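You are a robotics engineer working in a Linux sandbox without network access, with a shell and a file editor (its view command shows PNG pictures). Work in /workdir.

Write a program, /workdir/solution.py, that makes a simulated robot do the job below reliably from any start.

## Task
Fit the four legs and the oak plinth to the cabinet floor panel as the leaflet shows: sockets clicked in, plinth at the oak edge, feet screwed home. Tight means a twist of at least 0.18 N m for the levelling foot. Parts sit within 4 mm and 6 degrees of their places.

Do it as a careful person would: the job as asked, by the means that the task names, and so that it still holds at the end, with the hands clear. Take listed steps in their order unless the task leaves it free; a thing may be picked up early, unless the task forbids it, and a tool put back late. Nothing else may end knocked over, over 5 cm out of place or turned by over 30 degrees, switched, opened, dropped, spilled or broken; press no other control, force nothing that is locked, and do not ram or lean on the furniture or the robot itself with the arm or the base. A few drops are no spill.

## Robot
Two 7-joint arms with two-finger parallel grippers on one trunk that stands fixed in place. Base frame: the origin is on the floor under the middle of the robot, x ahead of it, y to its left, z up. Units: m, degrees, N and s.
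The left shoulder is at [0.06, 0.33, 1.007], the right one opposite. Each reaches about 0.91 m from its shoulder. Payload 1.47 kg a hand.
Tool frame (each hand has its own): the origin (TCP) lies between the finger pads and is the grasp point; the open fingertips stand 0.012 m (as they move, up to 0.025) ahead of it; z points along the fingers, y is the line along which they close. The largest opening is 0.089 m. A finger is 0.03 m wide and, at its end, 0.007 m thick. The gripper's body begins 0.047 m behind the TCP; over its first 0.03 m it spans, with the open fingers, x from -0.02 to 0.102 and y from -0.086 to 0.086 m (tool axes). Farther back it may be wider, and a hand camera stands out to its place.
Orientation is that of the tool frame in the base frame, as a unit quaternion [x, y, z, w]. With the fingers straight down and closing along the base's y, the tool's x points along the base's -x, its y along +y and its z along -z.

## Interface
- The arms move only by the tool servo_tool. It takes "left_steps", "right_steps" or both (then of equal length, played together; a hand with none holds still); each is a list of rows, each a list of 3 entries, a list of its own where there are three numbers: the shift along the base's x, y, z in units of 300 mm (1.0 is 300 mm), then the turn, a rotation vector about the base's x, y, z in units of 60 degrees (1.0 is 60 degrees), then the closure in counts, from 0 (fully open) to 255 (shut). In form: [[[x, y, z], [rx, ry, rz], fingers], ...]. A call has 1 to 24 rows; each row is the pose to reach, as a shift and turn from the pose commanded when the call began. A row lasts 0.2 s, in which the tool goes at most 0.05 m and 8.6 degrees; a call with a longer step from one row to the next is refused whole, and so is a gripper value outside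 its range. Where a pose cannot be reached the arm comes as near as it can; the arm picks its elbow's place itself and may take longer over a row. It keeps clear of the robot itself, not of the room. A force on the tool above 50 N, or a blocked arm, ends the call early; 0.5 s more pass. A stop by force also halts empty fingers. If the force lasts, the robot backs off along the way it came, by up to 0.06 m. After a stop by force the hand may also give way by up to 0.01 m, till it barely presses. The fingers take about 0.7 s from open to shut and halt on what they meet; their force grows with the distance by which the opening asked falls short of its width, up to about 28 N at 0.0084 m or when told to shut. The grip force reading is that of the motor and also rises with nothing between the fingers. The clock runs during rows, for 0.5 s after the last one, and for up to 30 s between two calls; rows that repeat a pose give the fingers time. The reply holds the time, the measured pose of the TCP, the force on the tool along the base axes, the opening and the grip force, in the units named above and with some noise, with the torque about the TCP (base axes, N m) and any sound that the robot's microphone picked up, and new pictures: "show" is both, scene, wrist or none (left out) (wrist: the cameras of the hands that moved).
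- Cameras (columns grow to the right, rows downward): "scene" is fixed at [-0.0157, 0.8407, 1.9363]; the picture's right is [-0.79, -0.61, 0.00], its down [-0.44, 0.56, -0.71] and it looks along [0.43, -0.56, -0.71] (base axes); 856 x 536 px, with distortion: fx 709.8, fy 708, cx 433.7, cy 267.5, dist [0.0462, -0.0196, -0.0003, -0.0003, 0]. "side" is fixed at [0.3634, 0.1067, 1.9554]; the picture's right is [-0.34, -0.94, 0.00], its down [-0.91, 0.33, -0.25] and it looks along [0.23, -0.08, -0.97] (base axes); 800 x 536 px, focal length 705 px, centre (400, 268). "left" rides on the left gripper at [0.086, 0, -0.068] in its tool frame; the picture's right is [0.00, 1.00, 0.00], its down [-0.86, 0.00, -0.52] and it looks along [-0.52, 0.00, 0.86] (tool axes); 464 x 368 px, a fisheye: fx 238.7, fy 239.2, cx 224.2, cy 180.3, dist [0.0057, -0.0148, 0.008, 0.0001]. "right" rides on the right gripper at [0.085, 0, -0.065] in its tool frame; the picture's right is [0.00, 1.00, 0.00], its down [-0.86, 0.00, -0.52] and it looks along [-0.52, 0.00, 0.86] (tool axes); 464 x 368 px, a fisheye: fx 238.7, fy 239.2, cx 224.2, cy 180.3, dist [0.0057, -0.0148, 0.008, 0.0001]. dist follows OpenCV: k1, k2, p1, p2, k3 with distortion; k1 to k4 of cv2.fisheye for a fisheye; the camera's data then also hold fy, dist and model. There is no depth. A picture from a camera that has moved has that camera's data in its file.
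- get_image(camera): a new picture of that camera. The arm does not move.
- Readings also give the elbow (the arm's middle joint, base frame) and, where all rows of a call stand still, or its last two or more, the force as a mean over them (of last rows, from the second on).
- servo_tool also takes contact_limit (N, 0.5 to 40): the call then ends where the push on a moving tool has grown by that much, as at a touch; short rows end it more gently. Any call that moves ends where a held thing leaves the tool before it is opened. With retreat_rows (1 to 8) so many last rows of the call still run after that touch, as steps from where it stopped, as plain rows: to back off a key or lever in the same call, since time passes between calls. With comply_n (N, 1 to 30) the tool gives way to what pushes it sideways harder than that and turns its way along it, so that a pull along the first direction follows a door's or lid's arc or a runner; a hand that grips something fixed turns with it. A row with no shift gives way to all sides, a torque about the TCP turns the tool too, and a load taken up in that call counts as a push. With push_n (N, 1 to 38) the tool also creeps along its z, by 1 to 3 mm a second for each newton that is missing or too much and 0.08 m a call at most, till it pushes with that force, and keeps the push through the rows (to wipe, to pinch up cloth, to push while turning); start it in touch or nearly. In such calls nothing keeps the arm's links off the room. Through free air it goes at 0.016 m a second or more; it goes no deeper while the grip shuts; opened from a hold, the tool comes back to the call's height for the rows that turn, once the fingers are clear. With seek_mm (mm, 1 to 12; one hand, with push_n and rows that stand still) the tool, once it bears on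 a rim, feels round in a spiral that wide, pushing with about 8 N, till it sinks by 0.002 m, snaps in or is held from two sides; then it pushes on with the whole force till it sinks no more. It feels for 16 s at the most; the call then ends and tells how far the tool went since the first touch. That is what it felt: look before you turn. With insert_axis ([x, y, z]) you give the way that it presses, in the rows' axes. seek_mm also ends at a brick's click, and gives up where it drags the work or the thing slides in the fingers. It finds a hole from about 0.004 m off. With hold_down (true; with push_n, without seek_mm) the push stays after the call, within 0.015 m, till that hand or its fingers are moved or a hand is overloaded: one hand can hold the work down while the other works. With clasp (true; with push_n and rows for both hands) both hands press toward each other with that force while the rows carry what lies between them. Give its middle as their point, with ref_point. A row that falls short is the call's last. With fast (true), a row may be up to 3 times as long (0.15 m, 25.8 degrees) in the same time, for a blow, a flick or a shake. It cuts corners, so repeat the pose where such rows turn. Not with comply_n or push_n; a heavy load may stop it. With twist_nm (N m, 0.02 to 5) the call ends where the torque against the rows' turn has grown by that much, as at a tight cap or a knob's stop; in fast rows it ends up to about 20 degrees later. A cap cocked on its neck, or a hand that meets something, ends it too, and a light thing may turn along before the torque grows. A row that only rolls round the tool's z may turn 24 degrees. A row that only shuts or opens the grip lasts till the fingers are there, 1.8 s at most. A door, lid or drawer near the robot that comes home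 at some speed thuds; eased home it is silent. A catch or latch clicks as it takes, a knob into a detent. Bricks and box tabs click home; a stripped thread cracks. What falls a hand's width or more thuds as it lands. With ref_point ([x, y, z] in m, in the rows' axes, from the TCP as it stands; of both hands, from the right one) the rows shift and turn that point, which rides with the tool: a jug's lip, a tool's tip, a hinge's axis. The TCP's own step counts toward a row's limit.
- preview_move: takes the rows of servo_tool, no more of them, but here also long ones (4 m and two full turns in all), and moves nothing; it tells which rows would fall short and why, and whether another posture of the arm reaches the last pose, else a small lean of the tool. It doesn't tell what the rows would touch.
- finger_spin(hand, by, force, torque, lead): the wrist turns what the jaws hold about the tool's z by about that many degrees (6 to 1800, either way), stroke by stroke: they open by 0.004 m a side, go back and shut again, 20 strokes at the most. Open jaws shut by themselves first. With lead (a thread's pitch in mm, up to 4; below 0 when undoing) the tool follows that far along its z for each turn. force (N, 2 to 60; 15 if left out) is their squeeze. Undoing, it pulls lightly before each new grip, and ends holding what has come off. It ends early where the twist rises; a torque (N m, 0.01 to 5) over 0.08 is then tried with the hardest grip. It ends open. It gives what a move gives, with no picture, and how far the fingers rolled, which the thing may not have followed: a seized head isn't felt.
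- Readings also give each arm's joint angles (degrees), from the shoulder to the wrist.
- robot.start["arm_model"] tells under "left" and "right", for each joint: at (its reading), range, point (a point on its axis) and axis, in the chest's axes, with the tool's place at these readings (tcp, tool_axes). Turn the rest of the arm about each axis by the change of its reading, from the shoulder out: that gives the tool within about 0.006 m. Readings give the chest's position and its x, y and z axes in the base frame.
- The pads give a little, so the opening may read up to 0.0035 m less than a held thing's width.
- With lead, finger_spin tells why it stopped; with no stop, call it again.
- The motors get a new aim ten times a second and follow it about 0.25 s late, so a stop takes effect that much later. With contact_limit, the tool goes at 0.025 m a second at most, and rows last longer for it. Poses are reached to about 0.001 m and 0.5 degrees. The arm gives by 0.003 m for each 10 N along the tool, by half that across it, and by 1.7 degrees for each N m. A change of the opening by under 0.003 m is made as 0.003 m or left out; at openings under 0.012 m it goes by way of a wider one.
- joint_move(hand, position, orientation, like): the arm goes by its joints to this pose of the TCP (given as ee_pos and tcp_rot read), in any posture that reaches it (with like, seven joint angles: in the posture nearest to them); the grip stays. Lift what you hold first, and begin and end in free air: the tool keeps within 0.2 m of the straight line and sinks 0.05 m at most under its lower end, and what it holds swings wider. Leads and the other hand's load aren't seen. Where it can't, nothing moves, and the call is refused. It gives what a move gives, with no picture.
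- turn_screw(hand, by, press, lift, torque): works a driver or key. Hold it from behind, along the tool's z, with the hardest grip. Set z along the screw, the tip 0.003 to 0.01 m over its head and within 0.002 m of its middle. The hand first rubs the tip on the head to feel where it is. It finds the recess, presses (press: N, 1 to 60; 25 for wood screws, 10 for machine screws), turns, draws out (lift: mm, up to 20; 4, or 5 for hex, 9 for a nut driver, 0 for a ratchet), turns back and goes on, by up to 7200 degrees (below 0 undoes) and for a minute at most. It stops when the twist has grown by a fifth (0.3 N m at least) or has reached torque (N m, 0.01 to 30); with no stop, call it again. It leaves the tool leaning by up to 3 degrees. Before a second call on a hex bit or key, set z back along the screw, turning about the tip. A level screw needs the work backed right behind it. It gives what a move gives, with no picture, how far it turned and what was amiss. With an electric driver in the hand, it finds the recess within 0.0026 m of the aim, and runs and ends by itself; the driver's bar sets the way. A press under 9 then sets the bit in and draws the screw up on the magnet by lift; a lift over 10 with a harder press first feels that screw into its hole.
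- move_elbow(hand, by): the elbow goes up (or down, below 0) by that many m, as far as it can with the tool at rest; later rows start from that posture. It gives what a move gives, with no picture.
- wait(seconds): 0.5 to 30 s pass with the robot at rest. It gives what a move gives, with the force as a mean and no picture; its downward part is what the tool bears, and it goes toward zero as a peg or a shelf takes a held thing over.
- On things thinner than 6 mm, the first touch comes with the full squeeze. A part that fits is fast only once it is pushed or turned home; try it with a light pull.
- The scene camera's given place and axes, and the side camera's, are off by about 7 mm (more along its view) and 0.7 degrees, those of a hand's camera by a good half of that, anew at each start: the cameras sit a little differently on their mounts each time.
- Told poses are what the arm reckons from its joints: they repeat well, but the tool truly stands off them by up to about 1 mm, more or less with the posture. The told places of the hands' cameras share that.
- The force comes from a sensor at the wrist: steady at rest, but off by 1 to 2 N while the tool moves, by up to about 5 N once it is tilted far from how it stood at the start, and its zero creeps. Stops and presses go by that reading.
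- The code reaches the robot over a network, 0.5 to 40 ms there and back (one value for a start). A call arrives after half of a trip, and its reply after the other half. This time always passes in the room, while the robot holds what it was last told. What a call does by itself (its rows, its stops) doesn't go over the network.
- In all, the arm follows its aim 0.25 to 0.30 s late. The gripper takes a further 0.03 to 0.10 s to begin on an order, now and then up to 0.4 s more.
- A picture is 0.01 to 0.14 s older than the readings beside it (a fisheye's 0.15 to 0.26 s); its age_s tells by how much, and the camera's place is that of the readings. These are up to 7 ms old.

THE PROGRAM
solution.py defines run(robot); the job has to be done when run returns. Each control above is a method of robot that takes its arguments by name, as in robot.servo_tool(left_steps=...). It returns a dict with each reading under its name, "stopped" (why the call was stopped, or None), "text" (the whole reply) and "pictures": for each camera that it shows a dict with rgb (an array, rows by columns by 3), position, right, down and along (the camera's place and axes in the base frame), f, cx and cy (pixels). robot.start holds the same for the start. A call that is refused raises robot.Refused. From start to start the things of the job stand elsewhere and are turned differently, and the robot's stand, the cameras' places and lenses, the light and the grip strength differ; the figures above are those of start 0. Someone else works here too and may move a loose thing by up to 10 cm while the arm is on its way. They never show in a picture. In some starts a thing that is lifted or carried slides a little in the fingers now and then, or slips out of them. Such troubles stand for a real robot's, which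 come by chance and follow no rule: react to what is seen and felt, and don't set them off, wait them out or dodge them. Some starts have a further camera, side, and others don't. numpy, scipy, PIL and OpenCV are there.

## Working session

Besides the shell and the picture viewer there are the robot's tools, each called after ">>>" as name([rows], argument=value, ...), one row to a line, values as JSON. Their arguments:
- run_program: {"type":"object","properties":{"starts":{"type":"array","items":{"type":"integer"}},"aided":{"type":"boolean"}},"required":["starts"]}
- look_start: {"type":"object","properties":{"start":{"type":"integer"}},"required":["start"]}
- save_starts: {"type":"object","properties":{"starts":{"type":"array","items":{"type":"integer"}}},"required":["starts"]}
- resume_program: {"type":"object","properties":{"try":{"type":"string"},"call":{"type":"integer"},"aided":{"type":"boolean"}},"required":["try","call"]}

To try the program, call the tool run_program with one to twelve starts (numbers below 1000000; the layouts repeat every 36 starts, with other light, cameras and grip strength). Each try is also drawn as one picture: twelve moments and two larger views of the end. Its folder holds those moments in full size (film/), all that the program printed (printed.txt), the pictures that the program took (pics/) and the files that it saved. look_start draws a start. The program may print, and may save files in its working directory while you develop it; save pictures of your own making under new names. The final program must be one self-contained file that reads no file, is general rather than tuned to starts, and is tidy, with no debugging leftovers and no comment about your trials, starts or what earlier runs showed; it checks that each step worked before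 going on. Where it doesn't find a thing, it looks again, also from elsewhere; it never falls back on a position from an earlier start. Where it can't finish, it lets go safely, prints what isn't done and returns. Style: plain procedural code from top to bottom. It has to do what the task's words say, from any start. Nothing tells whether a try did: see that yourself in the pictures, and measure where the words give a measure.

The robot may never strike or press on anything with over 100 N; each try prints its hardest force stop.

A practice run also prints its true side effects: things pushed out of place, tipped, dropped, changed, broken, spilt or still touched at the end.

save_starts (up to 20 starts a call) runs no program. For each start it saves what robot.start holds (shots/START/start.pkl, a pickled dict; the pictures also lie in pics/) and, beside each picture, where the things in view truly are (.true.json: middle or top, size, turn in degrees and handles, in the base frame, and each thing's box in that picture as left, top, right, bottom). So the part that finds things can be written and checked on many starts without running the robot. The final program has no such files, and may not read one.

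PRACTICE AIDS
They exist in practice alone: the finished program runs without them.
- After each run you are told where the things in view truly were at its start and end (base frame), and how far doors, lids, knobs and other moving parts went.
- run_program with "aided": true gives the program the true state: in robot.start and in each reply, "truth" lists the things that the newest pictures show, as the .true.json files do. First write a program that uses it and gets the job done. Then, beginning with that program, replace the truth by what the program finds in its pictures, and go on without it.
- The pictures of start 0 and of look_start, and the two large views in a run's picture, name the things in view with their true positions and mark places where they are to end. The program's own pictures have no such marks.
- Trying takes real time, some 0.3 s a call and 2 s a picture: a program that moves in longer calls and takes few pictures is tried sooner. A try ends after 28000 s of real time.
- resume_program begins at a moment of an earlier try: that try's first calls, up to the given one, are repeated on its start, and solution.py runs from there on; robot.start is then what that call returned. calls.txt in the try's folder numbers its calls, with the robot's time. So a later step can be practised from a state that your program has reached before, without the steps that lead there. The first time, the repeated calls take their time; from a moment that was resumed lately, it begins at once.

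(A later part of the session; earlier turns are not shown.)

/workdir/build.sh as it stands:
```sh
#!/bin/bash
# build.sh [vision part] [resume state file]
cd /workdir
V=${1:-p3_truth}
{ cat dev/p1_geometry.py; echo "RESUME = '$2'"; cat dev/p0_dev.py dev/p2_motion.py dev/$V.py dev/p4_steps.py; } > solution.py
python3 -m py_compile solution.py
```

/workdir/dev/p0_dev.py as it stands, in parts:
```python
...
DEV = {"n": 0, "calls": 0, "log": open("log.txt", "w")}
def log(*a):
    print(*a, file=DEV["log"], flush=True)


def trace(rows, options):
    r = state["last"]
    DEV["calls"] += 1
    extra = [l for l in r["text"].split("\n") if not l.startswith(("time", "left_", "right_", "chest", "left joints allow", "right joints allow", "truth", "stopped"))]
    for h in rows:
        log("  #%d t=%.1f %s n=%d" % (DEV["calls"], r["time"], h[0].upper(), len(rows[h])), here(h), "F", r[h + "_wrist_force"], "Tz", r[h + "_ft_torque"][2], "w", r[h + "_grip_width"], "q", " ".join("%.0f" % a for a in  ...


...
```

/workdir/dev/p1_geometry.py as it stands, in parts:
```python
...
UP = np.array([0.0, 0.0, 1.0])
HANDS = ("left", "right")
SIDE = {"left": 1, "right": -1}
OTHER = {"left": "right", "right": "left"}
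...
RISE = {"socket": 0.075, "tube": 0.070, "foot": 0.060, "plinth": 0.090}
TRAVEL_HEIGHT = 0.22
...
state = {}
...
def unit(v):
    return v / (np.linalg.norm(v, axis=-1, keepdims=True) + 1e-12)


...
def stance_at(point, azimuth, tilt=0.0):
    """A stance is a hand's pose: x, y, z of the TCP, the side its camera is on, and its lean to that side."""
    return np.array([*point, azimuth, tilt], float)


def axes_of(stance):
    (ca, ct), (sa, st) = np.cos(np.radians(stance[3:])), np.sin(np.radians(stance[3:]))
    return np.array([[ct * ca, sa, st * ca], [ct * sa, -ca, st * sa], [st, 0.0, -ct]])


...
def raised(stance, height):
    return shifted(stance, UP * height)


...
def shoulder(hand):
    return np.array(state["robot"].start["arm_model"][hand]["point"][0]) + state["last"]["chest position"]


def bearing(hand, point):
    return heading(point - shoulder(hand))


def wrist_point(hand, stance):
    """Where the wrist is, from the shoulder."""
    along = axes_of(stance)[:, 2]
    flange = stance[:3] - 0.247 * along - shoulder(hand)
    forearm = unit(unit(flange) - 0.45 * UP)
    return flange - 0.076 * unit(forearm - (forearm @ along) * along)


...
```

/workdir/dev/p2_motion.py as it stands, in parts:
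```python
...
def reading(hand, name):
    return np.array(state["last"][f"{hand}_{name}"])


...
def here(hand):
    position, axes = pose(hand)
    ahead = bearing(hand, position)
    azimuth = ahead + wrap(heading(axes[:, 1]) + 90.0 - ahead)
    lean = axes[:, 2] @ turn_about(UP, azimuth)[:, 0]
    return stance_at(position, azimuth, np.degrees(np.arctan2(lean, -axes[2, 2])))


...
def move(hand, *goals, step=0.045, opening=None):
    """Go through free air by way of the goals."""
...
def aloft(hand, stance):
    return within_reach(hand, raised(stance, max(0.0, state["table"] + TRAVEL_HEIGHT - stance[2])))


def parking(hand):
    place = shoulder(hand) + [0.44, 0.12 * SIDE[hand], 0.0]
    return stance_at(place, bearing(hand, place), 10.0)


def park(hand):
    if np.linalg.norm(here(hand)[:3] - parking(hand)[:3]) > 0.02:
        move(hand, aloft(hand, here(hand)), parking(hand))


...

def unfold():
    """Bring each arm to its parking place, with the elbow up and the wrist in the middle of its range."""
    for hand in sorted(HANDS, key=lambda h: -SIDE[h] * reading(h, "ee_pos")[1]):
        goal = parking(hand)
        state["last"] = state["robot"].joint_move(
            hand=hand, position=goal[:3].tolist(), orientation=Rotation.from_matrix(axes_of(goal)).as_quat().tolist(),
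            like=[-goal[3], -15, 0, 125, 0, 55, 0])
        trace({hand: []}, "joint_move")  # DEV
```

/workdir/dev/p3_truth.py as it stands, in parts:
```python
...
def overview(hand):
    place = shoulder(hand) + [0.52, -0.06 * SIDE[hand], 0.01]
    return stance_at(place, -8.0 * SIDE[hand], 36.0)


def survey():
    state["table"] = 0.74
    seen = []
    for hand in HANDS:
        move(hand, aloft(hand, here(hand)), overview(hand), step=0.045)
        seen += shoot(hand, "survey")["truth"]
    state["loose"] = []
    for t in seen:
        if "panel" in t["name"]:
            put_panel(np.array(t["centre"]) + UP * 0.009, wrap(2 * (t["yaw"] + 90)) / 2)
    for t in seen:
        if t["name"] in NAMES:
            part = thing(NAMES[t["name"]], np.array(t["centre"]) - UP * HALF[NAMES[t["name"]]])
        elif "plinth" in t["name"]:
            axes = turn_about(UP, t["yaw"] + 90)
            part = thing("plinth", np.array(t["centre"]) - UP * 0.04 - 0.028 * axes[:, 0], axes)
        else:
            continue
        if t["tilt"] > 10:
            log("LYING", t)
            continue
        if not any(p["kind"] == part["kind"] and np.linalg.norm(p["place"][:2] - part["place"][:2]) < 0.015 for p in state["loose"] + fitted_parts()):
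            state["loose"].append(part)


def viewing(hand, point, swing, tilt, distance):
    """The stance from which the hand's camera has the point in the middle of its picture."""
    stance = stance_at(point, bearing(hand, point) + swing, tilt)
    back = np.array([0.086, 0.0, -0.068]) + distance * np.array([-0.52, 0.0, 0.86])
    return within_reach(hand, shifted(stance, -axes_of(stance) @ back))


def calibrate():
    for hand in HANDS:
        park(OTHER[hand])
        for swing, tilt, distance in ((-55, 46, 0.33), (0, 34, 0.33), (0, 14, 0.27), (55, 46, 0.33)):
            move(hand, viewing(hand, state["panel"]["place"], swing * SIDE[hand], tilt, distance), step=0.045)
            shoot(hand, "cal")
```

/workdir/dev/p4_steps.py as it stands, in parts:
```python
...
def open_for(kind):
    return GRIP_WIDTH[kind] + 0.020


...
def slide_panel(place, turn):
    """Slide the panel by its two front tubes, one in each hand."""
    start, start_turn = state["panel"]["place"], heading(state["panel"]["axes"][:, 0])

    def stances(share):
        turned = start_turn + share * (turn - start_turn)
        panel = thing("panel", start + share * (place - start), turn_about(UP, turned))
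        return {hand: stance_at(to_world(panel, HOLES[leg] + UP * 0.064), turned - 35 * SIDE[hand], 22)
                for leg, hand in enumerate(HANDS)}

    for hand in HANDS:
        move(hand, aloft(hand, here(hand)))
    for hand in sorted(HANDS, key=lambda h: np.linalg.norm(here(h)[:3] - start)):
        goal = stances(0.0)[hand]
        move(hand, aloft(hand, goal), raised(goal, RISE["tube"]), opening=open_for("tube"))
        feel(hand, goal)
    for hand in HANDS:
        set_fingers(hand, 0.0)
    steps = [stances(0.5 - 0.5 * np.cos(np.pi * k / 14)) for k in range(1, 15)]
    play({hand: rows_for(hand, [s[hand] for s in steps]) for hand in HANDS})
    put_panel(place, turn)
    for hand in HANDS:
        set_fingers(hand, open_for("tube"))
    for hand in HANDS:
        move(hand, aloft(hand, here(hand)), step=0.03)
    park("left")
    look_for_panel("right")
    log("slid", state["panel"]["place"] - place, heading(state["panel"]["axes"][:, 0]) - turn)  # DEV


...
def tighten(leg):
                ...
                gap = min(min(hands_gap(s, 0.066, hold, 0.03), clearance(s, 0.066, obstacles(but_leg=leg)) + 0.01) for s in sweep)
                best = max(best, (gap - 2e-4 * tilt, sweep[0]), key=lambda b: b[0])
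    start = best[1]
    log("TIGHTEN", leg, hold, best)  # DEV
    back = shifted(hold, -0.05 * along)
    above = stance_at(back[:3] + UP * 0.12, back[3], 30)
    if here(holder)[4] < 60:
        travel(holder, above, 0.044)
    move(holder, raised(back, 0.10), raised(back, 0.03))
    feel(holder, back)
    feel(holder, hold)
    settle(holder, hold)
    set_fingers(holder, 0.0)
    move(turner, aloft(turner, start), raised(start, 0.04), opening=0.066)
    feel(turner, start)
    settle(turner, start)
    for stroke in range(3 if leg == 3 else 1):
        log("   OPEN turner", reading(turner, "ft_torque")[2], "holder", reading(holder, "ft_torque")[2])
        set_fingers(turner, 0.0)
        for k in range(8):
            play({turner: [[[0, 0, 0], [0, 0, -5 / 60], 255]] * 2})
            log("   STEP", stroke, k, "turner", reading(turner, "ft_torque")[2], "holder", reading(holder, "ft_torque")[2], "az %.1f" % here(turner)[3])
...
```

>>> run_program(starts=[5,8,11,17], aided=true)

```text
start 5: the program ran to its end; ended at 75 s after 46 calls; force stops 0; side effects: pl socket1 is still touched; picture: runs/014_start5/film.png
truly, at the start (base frame, m): cabinet floor panel middle [0.679, -0.089, 0.749], turned -92.0 degrees; leg tube middle [0.607, 0.143, 0.787], turned -80.0 degrees; leg tube middle [0.581, 0.225, 0.787], turned -124.0 degrees; leg tube middle [0.551, 0.293, 0.787], turned -117.0 degrees; leg tube middle [0.592, 0.373, 0.787], turned -84.0 degrees; oak plinth middle [0.715, -0.419, 0.788], turned 0.0 degrees; leg socket middle [0.682, 0.283, 0.766], turned -90.0 degrees; levelling foot middle [0.582, -0.294, 0.757], turned -81.0 degrees; leg socket middle [0.682, 0.197, 0.766], turned -90.0 degrees; levelling foot middle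 [0.677, -0.32, 0.757], turned -89.0 degrees; leg socket middle [0.768, 0.283, 0.766], turned -90.0 degrees; levelling foot middle [0.751, -0.331, 0.757], turned -91.0 degrees; leg socket middle [0.768, 0.197, 0.766], turned -90.0 degrees; levelling foot middle [0.887, -0.31, 0.757], turned -115.0 degrees
truly, at the end (base frame, m): cabinet floor panel middle [0.679, -0.089, 0.749], turned -92.0 degrees; leg tube middle [0.607, 0.143, 0.787], turned -80.0 degrees; leg tube middle [0.581, 0.225, 0.787], turned -124.0 degrees; leg tube middle [0.551, 0.293, 0.787], turned -117.0 degrees; leg tube middle [0.592, 0.373, 0.787], turned -84.0 degrees; oak plinth middle [0.715, -0.419, 0.788], turned 0.0 degrees; leg socket middle [0.622, 0.008, 0.766], turned -118.0 degrees; levelling foot middle [0.582, -0.294, 0.757], turned -81.0 degrees; leg socket middle [0.631, -0.076, 0.933], turned -113.0 degrees; levelling foot middle [0.677, -0.32, 0.757], turned -89.0 degrees; leg socket middle [0.768, 0.283, 0.766], turned -90.0 degrees; levelling foot middle [0.751, -0.331, 0.757], turned -91.0 degrees; leg socket middle [0.768, 0.197, 0.766], turned -90.0 degrees; levelling foot middle [0.887, -0.31, 0.757], turned -115.0 degrees; leaflet middle [1.061, -0.101, 0.873], turned -83.0 degrees
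the left hand did not get through: out of reach t=75
ERROR Trouble('still holding')

start 8: the program ran to its end; ended at 54 s after 31 calls; force stops 0; side effects: pl socket0 is still touched; picture: runs/014_start8/film.png
truly, at the start (base frame, m): cabinet floor panel middle [0.72, -0.092, 0.749], turned -86.0 degrees; leg tube middle [0.686, 0.106, 0.787], turned -56.0 degrees; leg tube middle [0.595, 0.221, 0.787], turned -112.0 degrees; leg tube middle [0.559, 0.275, 0.787], turned -98.0 degrees; leg tube middle [0.663, 0.406, 0.787], turned -63.0 degrees; oak plinth middle [0.715, -0.419, 0.788], turned 0.0 degrees; leg socket middle [0.682, 0.283, 0.766], turned -90.0 degrees; levelling foot middle [0.582, -0.305, 0.757], turned -95.0 degrees; leg socket middle [0.682, 0.197, 0.766], turned -90.0 degrees; levelling foot middle [0.674, -0.314, 0.757], turned -75.0 degrees; leg socket middle [0.768, 0.283, 0.766], turned -90.0 degrees; levelling foot middle [0.752, -0.3, 0.757], turned -90.0 degrees; leg socket middle [0.768, 0.197, 0.766], turned -90.0 degrees; levelling foot middle [0.849, -0.304, 0.757], turned -57.0 degrees
truly, at the end (base frame, m): cabinet floor panel middle [0.72, -0.092, 0.749], turned -86.0 degrees; leg tube middle [0.686, 0.106, 0.787], turned -56.0 degrees; leg tube middle [0.595, 0.221, 0.787], turned -112.0 degrees; leg tube middle [0.559, 0.275, 0.787], turned -98.0 degrees; leg tube middle [0.663, 0.406, 0.787], turned -63.0 degrees; oak plinth middle [0.715, -0.419, 0.788], turned 0.0 degrees; leg socket middle [0.657, 0.037, 0.932], turned -111.0 degrees; levelling foot middle [0.582, -0.305, 0.757], turned -95.0 degrees; leg socket middle [0.682, 0.197, 0.766], turned -90.0 degrees; levelling foot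 middle [0.674, -0.314, 0.757], turned -75.0 degrees; leg socket middle [0.768, 0.283, 0.766], turned -90.0 degrees; levelling foot middle [0.752, -0.3, 0.757], turned -90.0 degrees; leg socket middle [0.768, 0.197, 0.766], turned -90.0 degrees; levelling foot middle [0.849, -0.304, 0.757], turned -57.0 degrees; leaflet middle [1.026, -0.022, 0.873], turned -76.0 degrees
the left hand did not get through: out of reach t=54
ERROR Trouble('still holding')

start 11: the program ran to its end; ended at 55 s after 32 calls; force stops 0; side effects: pl socket0 is still touched; picture: runs/014_start11/film.png
truly, at the start (base frame, m): cabinet floor panel middle [0.72, -0.062, 0.749], turned -109.0 degrees; leg tube middle [0.569, 0.16, 0.787], turned -109.0 degrees; leg tube middle [0.576, 0.218, 0.787], turned -90.0 degrees; leg tube middle [0.593, 0.299, 0.787], turned -110.0 degrees; leg tube middle [0.667, 0.366, 0.787], turned -92.0 degrees; oak plinth middle [0.715, -0.419, 0.788], turned 0.0 degrees; leg socket middle [0.682, 0.283, 0.766], turned -90.0 degrees; levelling foot middle [0.581, -0.328, 0.757], turned -98.0 degrees; leg socket middle [0.682, 0.197, 0.766], turned -90.0 degrees; levelling foot middle [0.671, -0.311, 0.757], turned -96.0 degrees; leg socket middle [0.768, 0.283, 0.766], turned -90.0 degrees; levelling foot middle [0.754, -0.311, 0.757], turned -96.0 degrees; leg socket middle [0.768, 0.197, 0.766], turned -90.0 degrees; levelling foot middle [0.882, -0.3, 0.757], turned -126.0 degrees
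truly, at the end (base frame, m): cabinet floor panel middle [0.72, -0.062, 0.749], turned -109.0 degrees; leg tube middle [0.569, 0.16, 0.787], turned -109.0 degrees; leg tube middle [0.576, 0.218, 0.787], turned -90.0 degrees; leg tube middle [0.593, 0.299, 0.787], turned -110.0 degrees; leg tube middle [0.667, 0.366, 0.787], turned -92.0 degrees; oak plinth middle [0.715, -0.419, 0.788], turned 0.0 degrees; leg socket middle [0.68, 0.072, 0.932], turned -90.0 degrees; levelling foot middle [0.581, -0.328, 0.757], turned -98.0 degrees; leg socket middle [0.682, 0.197, 0.766], turned -90.0 degrees; levelling foot middle [0.671, -0.311, 0.757], turned -96.0 degrees; leg socket middle [0.768, 0.283, 0.766], turned -90.0 degrees; levelling foot middle [0.754, -0.311, 0.757], turned -96.0 degrees; leg socket middle [0.768, 0.197, 0.766], turned -90.0 degrees; levelling foot middle [0.882, -0.3, 0.757], turned -126.0 degrees; leaflet middle [1.059, -0.017, 0.873], turned -89.0 degrees
the left hand did not get through: out of reach t=55
ERROR Trouble('still holding')

start 17: the program ran to its end; ended at 77 s after 46 calls; force stops 0; side effects: pl socket2 is still touched; picture: runs/014_start17/film.png
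truly, at the start (base frame, m): cabinet floor panel middle [0.693, -0.048, 0.749], turned -88.0 degrees; leg tube middle [0.545, 0.178, 0.787], turned -91.0 degrees; leg tube middle [0.578, 0.236, 0.787], turned -86.0 degrees; leg tube middle [0.575, 0.292, 0.787], turned -73.0 degrees; leg tube middle [0.574, 0.36, 0.787], turned -103.0 degrees; oak plinth middle [0.715, -0.419, 0.788], turned 0.0 degrees; leg socket middle [0.682, 0.283, 0.766], turned -90.0 degrees; levelling foot middle [0.582, -0.288, 0.757], turned -89.0 degrees; leg socket middle [0.682, 0.197, 0.766], turned -90.0 degrees; levelling foot middle [0.661, -0.332, 0.757], turned -87.0 degrees; leg socket middle [0.768, 0.283, 0.766], turned -90.0 degrees; levelling foot middle [0.735, -0.29, 0.757], turned -95.0 degrees; leg socket middle [0.768, 0.197, 0.766], turned -90.0 degrees; levelling foot middle [0.894, -0.201, 0.757], turned -73.0 degrees
truly, at the end (base frame, m): cabinet floor panel middle [0.692, -0.048, 0.749], turned -88.0 degrees; leg tube middle [0.545, 0.178, 0.787], turned -91.0 degrees; leg tube middle [0.578, 0.236, 0.787], turned -86.0 degrees; leg tube middle [0.575, 0.292, 0.787], turned -73.0 degrees; leg tube middle [0.574, 0.36, 0.787], turned -103.0 degrees; oak plinth middle [0.715, -0.419, 0.788], turned 0.0 degrees; leg socket middle [0.63, 0.046, 0.766], turned -115.0 degrees; levelling foot middle [0.582, -0.288, 0.757], turned -89.0 degrees; leg socket middle [0.682, 0.197, 0.766], turned -90.0 degrees; levelling foot middle [0.661, -0.332, 0.757], turned -87.0 degrees; leg socket middle [0.667, -0.046, 0.933], turned -118.0 degrees; levelling foot middle [0.735, -0.29, 0.757], turned -95.0 degrees; leg socket middle [0.768, 0.197, 0.766], turned -90.0 degrees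; levelling foot middle [0.894, -0.201, 0.757], turned -73.0 degrees; leaflet middle [1.06, 0.032, 0.873], turned -86.0 degrees
the left hand did not get through: out of reach t=77
ERROR Trouble('still holding')
```

```bash
cd /workdir; for L in runs/014*/log.txt; do echo $L; grep -E "STEP|OPEN" $L | awk '{if($1=="STEP")printf "%s/%s ",$5,$7; else printf "\nopen %s/%s: ",$3,$5}'; echo; grep heard $L | sed 's/.*heard//' | tr '\n' ' '; grep -E "TROUBLE|seek|LYING|slid" $L | cut -c1-200; grep INHAND $L | cut -c8- | tr '\n' ';' | tr -s ' '; echo; done
```

```text
runs/014_start11/log.txt

TROUBLE the left hand did not get through: out of reach

runs/014_start17/log.txt

: snap'] TROUBLE the left hand did not get through: out of reach
socket [ 0.0003 0.0001 -0.0001] 0;
runs/014_start5/log.txt

: snap'] TROUBLE the left hand did not get through: out of reach
socket [0.0009 0.0005 0.0008] 0;
runs/014_start8/log.txt

TROUBLE the left hand did not get through: out of reach
```

```bash
cd /workdir; for L in runs/014*/log.txt; do echo $L; grep PLAN $L | tail -1; grep -B4 TROUBLE $L | cut -c1-330; done; head -24 runs/014_start8/log.txt | grep -v picture | cut -c1-150
```

```text
runs/014_start11/log.txt
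PLAN socket 0 left [  0.682    0.283    0.793  -24.3212   0.    ] [  0.6942   0.0474   0.793  -24.021    0.    ] 0.0371
  #29 t=48.5 L n=2 [  0.6827   0.2828   0.793  -24.238    0.3841] F [0.1, 0.1, 0.0] Tz 0.0 w 0.0608 q 141 -65 -114 84 -61 71 11   
  #30 t=50.2 L n=1 [  0.6827   0.2828   0.7931 -24.2381   0.4961] F [0.1, 0.0, 0.1] Tz 0.0 w 0.0412 q 141 -65 -114 84 -61 71 11   
  #31 t=51.7 L n=4 [  0.6813   0.2837   0.8686 -24.2371   0.1759] F [0.1, 0.0, -0.2] Tz 0.0 w 0.0412 q 141 -59 -109 81 -56 78 9   
  #32 t=54.6 L n=12 [  0.6803   0.0714   0.9591 -24.1255  -0.0239] F [0.1, 0.3, 0.0] Tz -0.01 w 0.0412 q 175 -69 -92 48 -73 102 20   ['left hand out of reach, approached as far as the arm can: row 10 (row 10: joint 1 at its end (1 is at the shoulder); short by 0.018 m and 0.0 degrees)']
TROUBLE the left hand did not get through: out of reach
runs/014_start17/log.txt
PLAN socket 1 left [ 0.768   0.283   0.793  -3.7969 15.    ] [  0.6364  -0.145    0.793  -39.486   15.    ] 0.036
  #43 t=70.5 L n=2 [ 0.7675  0.283   0.7933 -3.779  15.0518] F [0.1, 0.4, -0.1] Tz -0.01 w 0.0619 q 146 -69 -117 75 -70 59 31   
  #44 t=72.2 L n=1 [ 0.7678  0.283   0.7937 -3.779  15.0518] F [0.0, 0.2, 0.0] Tz -0.01 w 0.0412 q 146 -69 -117 75 -70 59 31   
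  #45 t=73.6 L n=4 [ 0.7682  0.2826  0.8676 -3.8397 14.8397] F [-0.4, 0.2, -0.6] Tz 0.0 w 0.0412 q 146 -64 -112 73 -65 65 28   
  #46 t=76.7 L n=16 [  0.6671  -0.0467   0.9603 -31.1563  15.0903] F [-0.1, 0.2, -0.5] Tz 0.01 w 0.0412 q 175 -68 -93 63 -76 83 27   ['left hand out of reach, approached as far as the arm can: row 12 (row 12: joint 1 at its end (1 is at the shoulder); short by 0.013 m and 1.0 degrees)']
TROUBLE the left hand did not get through: out of reach
runs/014_start5/log.txt
PLAN socket 1 left [  0.682    0.197    0.793  -12.0715  15.    ] [  0.6157  -0.1818   0.793  -42.6518  15.    ] 0.036
  #43 t=68.5 L n=8 [  0.6822   0.1969   0.7931 -11.9153  15.2409] F [0.2, 1.0, 0.3] Tz -0.05 w 0.0619 q 142 -62 -114 97 -73 54 40 {'contact_limit': 5.0}  
  #44 t=70.2 L n=1 [  0.6822   0.197    0.7932 -11.932   15.1397] F [0.4, 1.1, 0.3] Tz -0.05 w 0.0419 q 141 -62 -114 97 -73 53 40   
  #45 t=71.6 L n=4 [  0.6821   0.1973   0.8679 -11.9202  14.9019] F [-0.2, 0.7, 0.2] Tz -0.04 w 0.0419 q 139 -57 -107 96 -66 60 36   
  #46 t=74.6 L n=15 [  0.6307  -0.0767   0.9598 -34.5015  14.9367] F [0.3, 0.8, -0.3] Tz -0.05 w 0.0419 q 176 -69 -90 68 -78 85 30   ['left hand out of reach, approached as far as the arm can: row 11 (row 11: joint 1 at its end (1 is at the shoulder); short by 0.019 m and 2.0 degrees)']
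TROUBLE the left hand did not get through: out of reach
runs/014_start8/log.txt
PLAN socket 0 left [ 0.682   0.283   0.793  -4.3297  0.    ] [  0.6535  -0.0014   0.793  -29.1819   0.    ] 0.0375
  #28 t=47.6 L n=8 [ 0.682   0.2824  0.7931 -4.5858 -0.1145] F [0.1, 0.0, 0.1] Tz 0.01 w 0.0608 q 143 -63 -117 84 -58 70 29 {'contact_limit': 5.0}  
  #29 t=49.3 L n=1 [ 0.682   0.2824  0.7932 -4.5858 -0.1145] F [0.1, 0.0, 0.4] Tz 0.01 w 0.0413 q 143 -63 -117 84 -58 70 29   
  #30 t=50.6 L n=4 [ 0.6822  0.2835  0.8681 -4.5858 -0.1145] F [0.0, 0.0, -0.4] Tz 0.01 w 0.0413 q 142 -57 -112 81 -53 77 27   
  #31 t=53.5 L n=13 [  0.6569   0.037    0.9596 -25.5426   0.2489] F [0.2, 0.1, -0.2] Tz 0.0 w 0.0413 q 176 -67 -94 53 -70 100 24   ['left hand out of reach, approached as far as the arm can: row 11 (row 11: joint 1 at its end (1 is at the shoulder); short by 0.039 m and 3.0 degrees)']
TROUBLE the left hand did not get through: out of reach
  #1 t=3.4 L n=0 [ 0.4998  0.4496  1.007  15.3617 10.0942] F [0.0, 0.0, -0.1] Tz 0.01 w 0.0888 q -20 -12 4 125 1 56 -1 joint_move  
  #2 t=6.8 R n=0 [  0.5     -0.4501   1.0065 -15.3235   9.9202] F [0.7, 0.0, 0.1] Tz -0.01 w 0.0888 q 0 -12 -15 125 -3 56 3 joint_move  
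  #3 t=8.4 L n=5 [ 0.5802  0.2706  1.0166 -8.1593 35.9537] F [0.3, 0.3, -0.2] Tz -0.04 w 0.0888 q -6 -12 12 136 9 20 -9   
  #5 t=10.1 R n=5 [ 0.5796 -0.2688  1.0169  7.98   35.9415] F [-0.1, 0.0, 0.2] Tz -0.01 w 0.0888 q 12 -12 -5 137 -1 19 -1   
  #7 t=12.4 R n=5 [  0.5002  -0.4497   1.0075 -15.1126  10.2929] F [0.2, -0.3, -0.1] Tz 0.0 w 0.0888 q -0 -12 -14 125 -3 56 2   
  #8 t=15.9 L n=11 [  0.7165   0.0049   0.9698 -87.4444  45.7967] F [0.1, 0.1, -0.1] Tz 0.01 w 0.0888 q 6 46 16 64 37 61 -87   
  #10 t=18.8 L n=8 [  0.6778  -0.0659   0.9848 -33.0433  34.3051] F [0.2, -0.1, -0.3] Tz -0.01 w 0.0888 q 45 31 -15 87 14 29 -9   
  #12 t=19.9 L n=3 [  0.697   -0.0788   0.9341 -32.5193  14.1034] F [0.0, -0.9, 2.3] Tz 0.03 w 0.0888 q 38 57 -14 41 12 68 -4   
  #14 t=22.2 L n=8 [ 0.6317 -0.1277  0.9665 22.409  45.796 ] F [-0.1, -0.3, -0.3] Tz -0.02 w 0.0888 q 78 55 -52 67 -4 53 73   
  #16 t=26.4 L n=14 [ 0.5003  0.4491  1.0066 15.1454 10.1118] F [0.3, 0.0, -0.1] Tz 0.0 w 0.0888 q 71 -45 -67 122 -47 74 35   
  #17 t=29.6 R n=13 [ 0.6945 -0.1836  0.9691 74.5967 45.9136] F [0.0, -0.6, -0.2] Tz 0.02 w 0.0888 q 6 27 -7 91 56 62 -102   
  #19 t=32.6 R n=8 [ 0.6733 -0.1111  0.9861 19.8976 33.9485] F [0.0, -0.1, -0.1] Tz 0.01 w 0.0888 q 44 16 -25 110 15 22 -11   
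  #21 t=34.5 R n=3 [ 0.7318 -0.0869  0.9311 19.6551 13.942 ] F [0.1, 0.0, -0.1] Tz 0.0 w 0.0888 q 35 44 -24 67 20 59 -9   
  #23 t=37.4 R n=8 [  0.6416  -0.0373   0.9677 -35.2037  45.8621] F [-0.4, 0.6, -0.1] Tz -0.02 w 0.0888 q 88 48 -67 94 -1 45 72   
```

```bash
cd /workdir; python3 - <<'E'
s=open('dev/p2_motion.py').read()
a=s.index('def park(')
s=s[:a]+'''def lift_elbow(hand):
    """Bring the elbow back on top if it has swung aside, so that the shoulder stays in the middle of its range."""
    aside = np.cross(unit(wrist_point(hand, here(hand)) * [1, 1, 0]), UP) @ (reading(hand, "elbow") - shoulder(hand))
    if abs(aside) > 0.11:
        state["last"] = state["robot"].move_elbow(hand=hand, by=0.3)
        trace({hand: []}, "elbow %.2f" % aside)  # DEV


def unfold(hand):
    """Go by the joints to the parking place, with the elbow up and the wrist in the middle of its range."""
    goal = parking(hand)
    state["last"] = state["robot"].joint_move(
        hand=hand, position=goal[:3].tolist(), orientation=Rotation.from_matrix(axes_of(goal)).as_quat().tolist(),
        like=[-goal[3], 10, 0, 95, 0, 85, 0])
    trace({hand: []}, "joint_move")  # DEV


def cross(hand, goal, opening=None):
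    """Go over everything on the table to the goal."""
    try:
        move(hand, aloft(hand, here(hand)), aloft(hand, goal), goal, opening=opening)
    except Trouble:
        if "at its end" not in state["last"]["text"] or here(hand)[2] < state["table"] + TRAVEL_HEIGHT - 0.03:
            raise
        log("JOINT LIMIT")  # DEV
        unfold(hand)
        move(hand, aloft(hand, goal), goal)
    lift_elbow(hand)


def park(hand):
    if np.linalg.norm(here(hand)[:3] - parking(hand)[:3]) > 0.02:
        cross(hand, parking(hand))


def travel(hand, goal, opening=None):
    park(OTHER[hand])
    cross(hand, goal, opening)


'''
s=s.replace('''shoulder(hand) + [0.44, 0.12 * SIDE[hand], 0.0]
    return stance_at(place, bearing(hand, place), 10.0)''','''shoulder(hand) + [0.52, 0.10 * SIDE[hand], 0.0]
    return stance_at(place, bearing(hand, place))''')
open('dev/p2_motion.py','w').write(s)
s=open('dev/p4_steps.py').read()
s=s.replace('''        unfold()
''','''        for hand in sorted(HANDS, key=lambda h: -SIDE[h] * reading(h, "ee_pos")[1]):
            unfold(hand)
''')
s=s.replace('''    move(holder, raised(back, 0.10), raised(back, 0.03))
''','''    move(holder, raised(back, 0.10))
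    lift_elbow(holder)
    move(holder, raised(back, 0.03))
''')
s=s.replace('move(turner, aloft(turner, start), raised(start, 0.04), opening=0.066)','cross(turner, raised(start, 0.04), 0.066)')
s=s.replace('move(hand, aloft(hand, goal), raised(goal, RISE["tube"]), opening=open_for("tube"))','cross(hand, raised(goal, RISE["tube"]), open_for("tube"))')
open('dev/p4_steps.py','w').write(s)
s=open('dev/p3_truth.py').read()
s=s.replace('''move(hand, viewing(hand, state["panel"]["place"], swing * SIDE[hand], tilt, distance), step=0.045)''','''cross(hand, viewing(hand, state["panel"]["place"], swing * SIDE[hand], tilt, distance))''')
s=s.replace('''move(hand, aloft(hand, here(hand)), overview(hand), step=0.045)''','''cross(hand, overview(hand))''')
s=s.replace("(0, 14, 0.27)","(0, 14, 0.30)")
open('dev/p3_truth.py','w').write(s)
E
./build.sh
```

```text
(no output)
```

>>> run_program(starts=[5,8,11,17], aided=true)

```text
start 5: the program ran to its end; ended at 821 s after 402 calls; force stops 0; side effects: none; picture: runs/015_start5/film.png
truly, at the start (base frame, m): cabinet floor panel middle [0.679, -0.089, 0.749], turned -92.0 degrees; leg tube middle [0.607, 0.143, 0.787], turned -80.0 degrees; leg tube middle [0.581, 0.225, 0.787], turned -124.0 degrees; leg tube middle [0.551, 0.293, 0.787], turned -117.0 degrees; leg tube middle [0.592, 0.373, 0.787], turned -84.0 degrees; oak plinth middle [0.715, -0.419, 0.788], turned 0.0 degrees; leg socket middle [0.682, 0.283, 0.766], turned -90.0 degrees; levelling foot middle [0.582, -0.294, 0.757], turned -81.0 degrees; leg socket middle [0.682, 0.197, 0.766], turned -90.0 degrees; levelling foot middle [0.677, -0.32, 0.757], turned -89.0 degrees; leg socket middle [0.768, 0.283, 0.766], turned -90.0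 degrees; levelling foot middle [0.751, -0.331, 0.757], turned -91.0 degrees; leg socket middle [0.768, 0.197, 0.766], turned -90.0 degrees; levelling foot middle [0.887, -0.31, 0.757], turned -115.0 degrees
truly, at the end (base frame, m): cabinet floor panel middle [0.631, -0.017, 0.749], turned -91.0 degrees; leg tube middle [0.694, -0.113, 0.811], turned 85.0 degrees; leg tube middle [0.696, 0.078, 0.811], turned 126.0 degrees; leg tube middle [0.57, -0.112, 0.811], turned 120.0 degrees; leg tube middle [0.573, 0.079, 0.811], turned 155.0 degrees; oak plinth middle [0.556, -0.016, 0.798], turned -91.0 degrees; leg socket middle [0.572, 0.078, 0.766], turned -117.0 degrees; levelling foot middle [0.573, 0.079, 0.86], turned -137.0 degrees; leg socket middle [0.57, -0.112, 0.766], turned -120.0 degrees; levelling foot middle [0.57, -0.112, 0.86], turned -148.0 degrees; leg socket middle [0.696, 0.077, 0.766], turned -111.0 degrees; levelling foot middle [0.694, -0.113, 0.86], turned 120.0 degrees; leg socket middle [0.694, -0.113, 0.766], turned -65.0 degrees; levelling foot middle [0.696, 0.078, 0.86], turned 167.0 degrees
the hand met something on its way down to the foot t=361

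start 8: the program ran to its end; ended at 353 s after 196 calls; force stops 0; side effects: pl foot1 is still touched; picture: runs/015_start8/film.png
truly, at the start (base frame, m): cabinet floor panel middle [0.72, -0.092, 0.749], turned -86.0 degrees; leg tube middle [0.686, 0.106, 0.787], turned -56.0 degrees; leg tube middle [0.595, 0.221, 0.787], turned -112.0 degrees; leg tube middle [0.559, 0.275, 0.787], turned -98.0 degrees; leg tube middle [0.663, 0.406, 0.787], turned -63.0 degrees; oak plinth middle [0.715, -0.419, 0.788], turned 0.0 degrees; leg socket middle [0.682, 0.283, 0.766], turned -90.0 degrees; levelling foot middle [0.582, -0.305, 0.757], turned -95.0 degrees; leg socket middle [0.682, 0.197, 0.766], turned -90.0 degrees; levelling foot middle [0.674, -0.314, 0.757], turned -75.0 degrees; leg socket middle [0.768, 0.283, 0.766], turned -90.0 degrees; levelling foot middle [0.752, -0.3, 0.757], turned -90.0 degrees; leg socket middle [0.768, 0.197, 0.766], turned -90.0 degrees; levelling foot middle [0.849, -0.304, 0.757], turned -57.0 degrees
truly, at the end (base frame, m): cabinet floor panel middle [0.631, -0.015, 0.749], turned -90.0 degrees; leg tube middle [0.571, -0.11, 0.811], turned -89.0 degrees; leg tube middle [0.571, 0.08, 0.811], turned -134.0 degrees; leg tube middle [0.696, -0.109, 0.811], turned -138.0 degrees; leg tube middle [0.696, 0.08, 0.811], turned -66.0 degrees; oak plinth middle [0.556, -0.016, 0.798], turned -90.0 degrees; leg socket middle [0.571, 0.08, 0.766], turned -121.0 degrees; levelling foot middle [0.571, 0.079, 0.869], turned -59.0 degrees; leg socket middle [0.696, -0.11, 0.766], turned -141.0 degrees; levelling foot middle [0.57, -0.11, 0.869], turned -52.0 degrees; leg socket middle [0.572, -0.11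, 0.766], turned -130.0 degrees; levelling foot middle [0.752, -0.3, 0.757], turned -90.0 degrees; leg socket middle [0.695, 0.08, 0.766], turned -106.0 degrees; levelling foot middle [0.849, -0.304, 0.757], turned -57.0 degrees
the foot did not go in t=351
ERROR Trouble('still holding')

start 11: the program ran to its end; ended at 800 s after 403 calls; force stops 0; side effects: none; picture: runs/015_start11/film.png
truly, at the start (base frame, m): cabinet floor panel middle [0.72, -0.062, 0.749], turned -109.0 degrees; leg tube middle [0.569, 0.16, 0.787], turned -109.0 degrees; leg tube middle [0.576, 0.218, 0.787], turned -90.0 degrees; leg tube middle [0.593, 0.299, 0.787], turned -110.0 degrees; leg tube middle [0.667, 0.366, 0.787], turned -92.0 degrees; oak plinth middle [0.715, -0.419, 0.788], turned 0.0 degrees; leg socket middle [0.682, 0.283, 0.766], turned -90.0 degrees; levelling foot middle [0.581, -0.328, 0.757], turned -98.0 degrees; leg socket middle [0.682, 0.197, 0.766], turned -90.0 degrees; levelling foot middle [0.671, -0.311, 0.757], turned -96.0 degrees; leg socket middle [0.768, 0.283, 0.766], turned -90.0 degrees; levelling foot middle [0.754, -0.311, 0.757], turned -96.0 degrees; leg socket middle [0.768, 0.197, 0.766], turned -90.0 degrees; levelling foot middle [0.882, -0.3, 0.757], turned -126.0 degrees
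truly, at the end (base frame, m): cabinet floor panel middle [0.632, -0.015, 0.749], turned -91.0 degrees; leg tube middle [0.573, 0.08, 0.811], turned 168.0 degrees; leg tube middle [0.695, -0.112, 0.811], turned 74.0 degrees; leg tube middle [0.697, 0.079, 0.811], turned 133.0 degrees; leg tube middle [0.57, -0.109, 0.811], turned 146.0 degrees; oak plinth middle [0.558, -0.014, 0.798], turned -91.0 degrees; leg socket middle [0.573, 0.08, 0.766], turned -68.0 degrees; levelling foot middle [0.573, 0.08, 0.86], turned -159.0 degrees; leg socket middle [0.695, -0.111, 0.766], turned -149.0 degrees; levelling foot middle [0.57, -0.109, 0.86], turned -175.0 degrees; leg socket middle [0.571, -0.11, 0.766], turned -109.0 degrees; levelling foot middle [0.695, -0.112, 0.86], turned 109.0 degrees; leg socket middle [0.697, 0.079, 0.766], turned -55.0 degrees; levelling foot middle [0.697, 0.079, 0.86], turned 159.0 degrees

start 17: the program ran to its end; ended at 810 s after 396 calls; force stops 0; side effects: none; picture: runs/015_start17/film.png
truly, at the start (base frame, m): cabinet floor panel middle [0.693, -0.048, 0.749], turned -88.0 degrees; leg tube middle [0.545, 0.178, 0.787], turned -91.0 degrees; leg tube middle [0.578, 0.236, 0.787], turned -86.0 degrees; leg tube middle [0.575, 0.292, 0.787], turned -73.0 degrees; leg tube middle [0.574, 0.36, 0.787], turned -103.0 degrees; oak plinth middle [0.715, -0.419, 0.788], turned 0.0 degrees; leg socket middle [0.682, 0.283, 0.766], turned -90.0 degrees; levelling foot middle [0.582, -0.288, 0.757], turned -89.0 degrees; leg socket middle [0.682, 0.197, 0.766], turned -90.0 degrees; levelling foot middle [0.661, -0.332, 0.757], turned -87.0 degrees; leg socket middle [0.768, 0.283, 0.766], turned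 -90.0 degrees; levelling foot middle [0.735, -0.29, 0.757], turned -95.0 degrees; leg socket middle [0.768, 0.197, 0.766], turned -90.0 degrees; levelling foot middle [0.894, -0.201, 0.757], turned -73.0 degrees
truly, at the end (base frame, m): cabinet floor panel middle [0.631, -0.017, 0.749], turned -91.0 degrees; leg tube middle [0.693, -0.112, 0.811], turned 57.0 degrees; leg tube middle [0.569, -0.111, 0.811], turned 147.0 degrees; leg tube middle [0.571, 0.079, 0.811], turned -140.0 degrees; leg tube middle [0.696, 0.078, 0.811], turned 129.0 degrees; oak plinth middle [0.556, -0.016, 0.798], turned -91.0 degrees; leg socket middle [0.572, 0.079, 0.766], turned -118.0 degrees; levelling foot middle [0.571, 0.079, 0.86], turned -151.0 degrees; leg socket middle [0.694, -0.112, 0.766], turned -158.0 degrees; levelling foot middle [0.569, -0.111, 0.86], turned -160.0 degrees; leg socket middle [0.57, -0.111, 0.766], turned -130.0 degrees; levelling foot middle [0.693, -0.112, 0.86], turned 99.0 degrees; leg socket middle [0.696, 0.078, 0.766], turned -105.0 degrees; levelling foot middle [0.696, 0.078, 0.86], turned 162.0 degrees
```

```bash
cd /workdir; for L in runs/015*/log.txt; do echo $L; grep -E "STEP|OPEN" $L | awk '{if($1=="STEP")printf "%s/%s ",$5,$7; else printf "\nopen %s/%s: ",$3,$5}'; echo; grep heard $L | sed 's/.*heard//' | tr '\n' ' '; grep -E "TROUBLE|seek|LYING|slid|JOINT" $L | cut -c1-200; grep INHAND $L | cut -c8- | tr '\n' ';' | tr -s ' '; echo; echo elbows $(grep -c elbow $L); done
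```

```text
runs/015_start11/log.txt

open 0.0/-0.04: 0.17/-0.22 0.24/-0.31 0.33/-0.38 0.39/-0.45 0.54/-0.6 0.64/-0.68 0.55/-0.6 0.55/-0.58 
open 0.02/0.0: 0.13/-0.15 0.19/-0.2 0.22/-0.23 0.34/-0.33 0.31/-0.33 0.4/-0.42 0.54/-0.55 0.61/-0.62 
open -0.03/0.09: 0.13/-0.12 0.17/-0.16 0.22/-0.18 0.28/-0.17 0.41/-0.39 0.37/-0.4 0.48/-0.46 0.58/-0.52 
open -0.03/0.03: 0.1/-0.15 0.16/-0.21 0.25/-0.26 0.28/-0.32 0.45/-0.5 0.45/-0.45 0.34/-0.32 0.45/-0.56 
open -0.03/0.0: 0.53/-0.54 0.53/-0.56 0.48/-0.46 0.34/-0.37 0.5/-0.56 0.53/-0.57 0.48/-0.54 0.41/-0.49 
open -0.05/0.01: 0.42/-0.46 0.59/-0.6 0.57/-0.58 0.45/-0.47 0.37/-0.41 0.45/-0.5 0.51/-0.5 0.49/-0.61 
: snap'] : snap'] : snap'] : snap']   #64 t=124.6 L n=3 [  0.8177   0.0104   0.7943 -23.3502  32.4388] F [-1.6, 5.2, 7.2] Tz 0.03 w 0.0416 q 36 72 -27 50 39 32 -17 {'push_n': 9.0, 'insert_axis': [-0.0, -0.0, -1.0], 'seek_mm': 5}  ['the 
slid [0.002 0.    0.   ] -1.0
socket [-0.0005 0.0004 0.0009] 0;socket [0.0003 0. 0.0003] 1;socket [-0.0004 0.0001 -0.0002] 0;socket [ 0.0002 0.0006 -0.0004] 0;tube [-0.0005 -0.0001 -0.0009] 0;tube [-0.0002 0.0006 -0.0009] 0;tube [ 0.0004 -0.0004 0.0005] 0;tube [ 0.0003 0.0007 -0.0009] 0;plinth [0.0259 0.0002 0.0005] 0;foot [-0.0008 0.0002 0.0005] 0;foot [0.0006 0.0006 0.0007] 1;foot [0.0004 0. 0.0009] 0;foot [ 0.0003 0. -0. ] 0;
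elbows 0
runs/015_start17/log.txt

open -0.03/0.0: 0.12/-0.16 0.19/-0.23 0.21/-0.23 0.26/-0.29 0.28/-0.31 0.39/-0.4 0.59/-0.6 0.55/-0.61 
open -0.06/-0.01: 0.09/-0.15 0.16/-0.19 0.24/-0.27 0.25/-0.31 0.27/-0.28 0.49/-0.5 0.53/-0.54 0.5/-0.54 
open -0.01/-0.29: 0.08/-0.37 0.19/-0.48 0.22/-0.5 0.28/-0.59 0.32/-0.57 0.4/-0.61 0.55/-0.79 0.59/-0.81 
open -0.02/-0.43: 0.04/-0.51 0.21/-0.6 0.26/-0.65 0.3/-0.69 0.31/-0.69 0.53/-0.83 0.51/-0.86 0.4/-0.75 
open -0.01/-0.36: 0.41/-0.78 0.55/-0.87 0.59/-0.96 0.48/-0.87 0.4/-0.78 0.55/-0.97 0.61/-0.98 0.57/-0.92 
open -0.01/-0.41: 0.5/-0.86 0.41/-0.81 0.57/-0.95 0.62/-1.02 0.54/-0.94 0.47/-0.86 0.5/-0.87 0.63/-0.99 
: snap'] : snap'] : snap'] : snap']   #50 t=100.3 L n=3 [  0.635   -0.1509   0.7942 -39.3994  15.6755] F [5.0, 3.3, 6.4] Tz -0.01 w 0.0412 q 56 61 -28 62 31 47 -13 {'push_n': 9.0, 'insert_axis': [-0.0, -0.0, -1.0], 'seek_mm': 5}  ['the 
  #65 t=127.7 L n=3 [  0.7537   0.0419   0.7944 -23.3784  15.4447] F [-0.4, 0.3, 0.9] Tz -0.01 w 0.0416 q 38 62 -28 61 32 48 -15 {'push_n': 9.0, 'insert_axis': [-0.0, -0.0, -1.0], 'seek_mm': 5} STOP r
  #97 t=203.8 L n=3 [  0.6377   0.0417   0.8364 -26.7115  -0.2174] F [-2.7, 5.2, 7.4] Tz 0.0 w 0.03 q 46 46 -28 77 22 62 -12 {'push_n': 9.0, 'insert_axis': [-0.0, -0.0, -1.0], 'seek_mm': 5}  ['the lef
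slid [ 0.001 -0.002  0.   ] -1.0
socket [-0.0001 0.0007 -0.0004] 1;socket [0.0006 0.0002 0.0001] 0;socket [-0.0002 0.0007 0. ] 0;socket [ 0.0002 -0.0003 -0.0007] 0;tube [0.0002 0. 0.0003] 1;tube [-0.0001 0.0003 0.0001] 0;tube [ 0.0001 0. -0.001 ] 0;tube [0.0001 0.0002 0. ] 0;plinth [ 0.0253 -0.0008 -0.0006] 0;foot [-0.0002 0.0001 0.0001] 1;foot [0.0009 0.0001 0.0004] 0;foot [-0.0006 -0.0002 0.0007] 1;foot [-0.0009 0. -0.0005] 0;
elbows 1
runs/015_start5/log.txt

open 0.01/-0.15: 0.16/-0.34 0.22/-0.39 0.29/-0.45 0.33/-0.48 0.36/-0.48 0.43/-0.56 0.57/-0.69 0.67/-0.74 
open 0.03/-0.17: 0.17/-0.34 0.22/-0.45 0.28/-0.4 0.39/-0.44 0.36/-0.49 0.6/-0.8 0.61/-0.78 0.55/-0.69 
open -0.05/-0.08: 0.12/-0.24 0.18/-0.26 0.25/-0.32 0.28/-0.36 0.32/-0.42 0.49/-0.5 0.66/-0.68 0.52/-0.51 
open -0.06/0.02: 0.06/-0.1 0.12/-0.15 0.17/-0.19 0.22/-0.34 0.23/-0.32 0.48/-0.5 0.54/-0.57 0.48/-0.48 
open -0.03/0.0: 0.41/-0.43 0.38/-0.45 0.49/-0.47 0.51/-0.48 0.43/-0.45 0.33/-0.33 0.46/-0.48 0.55/-0.6 
open -0.05/0.03: 0.53/-0.51 0.44/-0.46 0.3/-0.34 0.51/-0.5 0.55/-0.59 0.49/-0.53 0.42/-0.44 0.43/-0.44 
: snap'] : snap'] : snap'] : snap']   #63 t=126.0 L n=3 [  0.7531   0.0066   0.7944 -25.0915  14.9532] F [-2.8, 5.9, 7.4] Tz -0.04 w 0.0409 q 39 67 -30 51 32 53 -12 {'push_n': 9.0, 'insert_axis': [-0.0, -0.0, -1.0], 'seek_mm': 5}  ['the
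  #92 t=195.2 L n=3 [  0.6294   0.0081   0.8364 -28.4841   0.8871] F [4.7, 4.7, 7.0] Tz 0.04 w 0.0301 q 52 48 -34 76 27 63 -13 {'push_n': 9.0, 'insert_axis': [-0.0, -0.0, -1.0], 'seek_mm': 5}  ['the l
slid [ 0.001 -0.002  0.   ] -1.0
TROUBLE the hand met something on its way down to the foot
socket [-0.0003 0.0001 0.0009] 1;socket [-0.0003 0.0001 -0.0002] 0;socket [ 0.0001 -0.0004 -0.0003] 0;socket [-0.0001 -0.0001 0.0005] 0;tube [ 0.0008 -0.0003 0.0001] 0;tube [-0.0001 -0.0002 -0.0004] 0;tube [ 0. 0.0003 -0.0012] 0;tube [ 0.0003 -0.0002 -0.0016] 1;plinth [ 0.026 -0.0008 -0.0001] 0;foot [ 0.0007 0. -0.0004] 1;foot [-0.0005 -0.0002 0.0003] 1;foot [ 0.0002 -0.0003 -0.0007] 0;foot [ 0.0012 -0.0003 -0.0006] 0;
elbows 0
runs/015_start8/log.txt

: snap'] : snap'] : snap'] : snap']   #50 t=98.0 L n=3 [  0.7847   0.0107   0.7945 -24.1634  25.0843] F [-3.1, 5.5, 8.0] Tz 0.02 w 0.0416 q 39 67 -28 56 36 39 -16 {'push_n': 9.0, 'insert_axis': [-0.0, -0.0, -1.0], 'seek_mm': 5}  ['the l
  #109 t=208.7 R n=3 [ 0.794  -0.1789  0.8377 11.723  24.8213] F [-0.3, -0.6, 0.6] Tz 0.0 w 0.0297 q 28 50 -22 76 28 33 -16 {'push_n': 9.0, 'insert_axis': [-0.0, -0.0, -1.0], 'seek_mm': 5} STOP row 3 
slid [0.001 0.    0.   ] 0.0
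TROUBLE the foot did not go in
socket [ 0. -0.0004 0.0002] 0;socket [ 0. -0.0008 -0.0009] 0;socket [ 0.0004 -0.0008 -0.001 ] 1;socket [-0.0005 0.0008 0.0007] 0;tube [ 0.0004 -0.0009 -0.0006] 0;tube [ 0.0004 0.0011 -0.0019] 0;tube [-0.0003 0.0005 -0.0016] 0;tube [ 0.0005 -0.001 -0.0005] 0;plinth [0.026 0.0001 0.0005] 1;foot [-0.0004 0. -0.0001] 0;foot [-0.0002 -0.0001 0.0001] 0;
elbows 0
```

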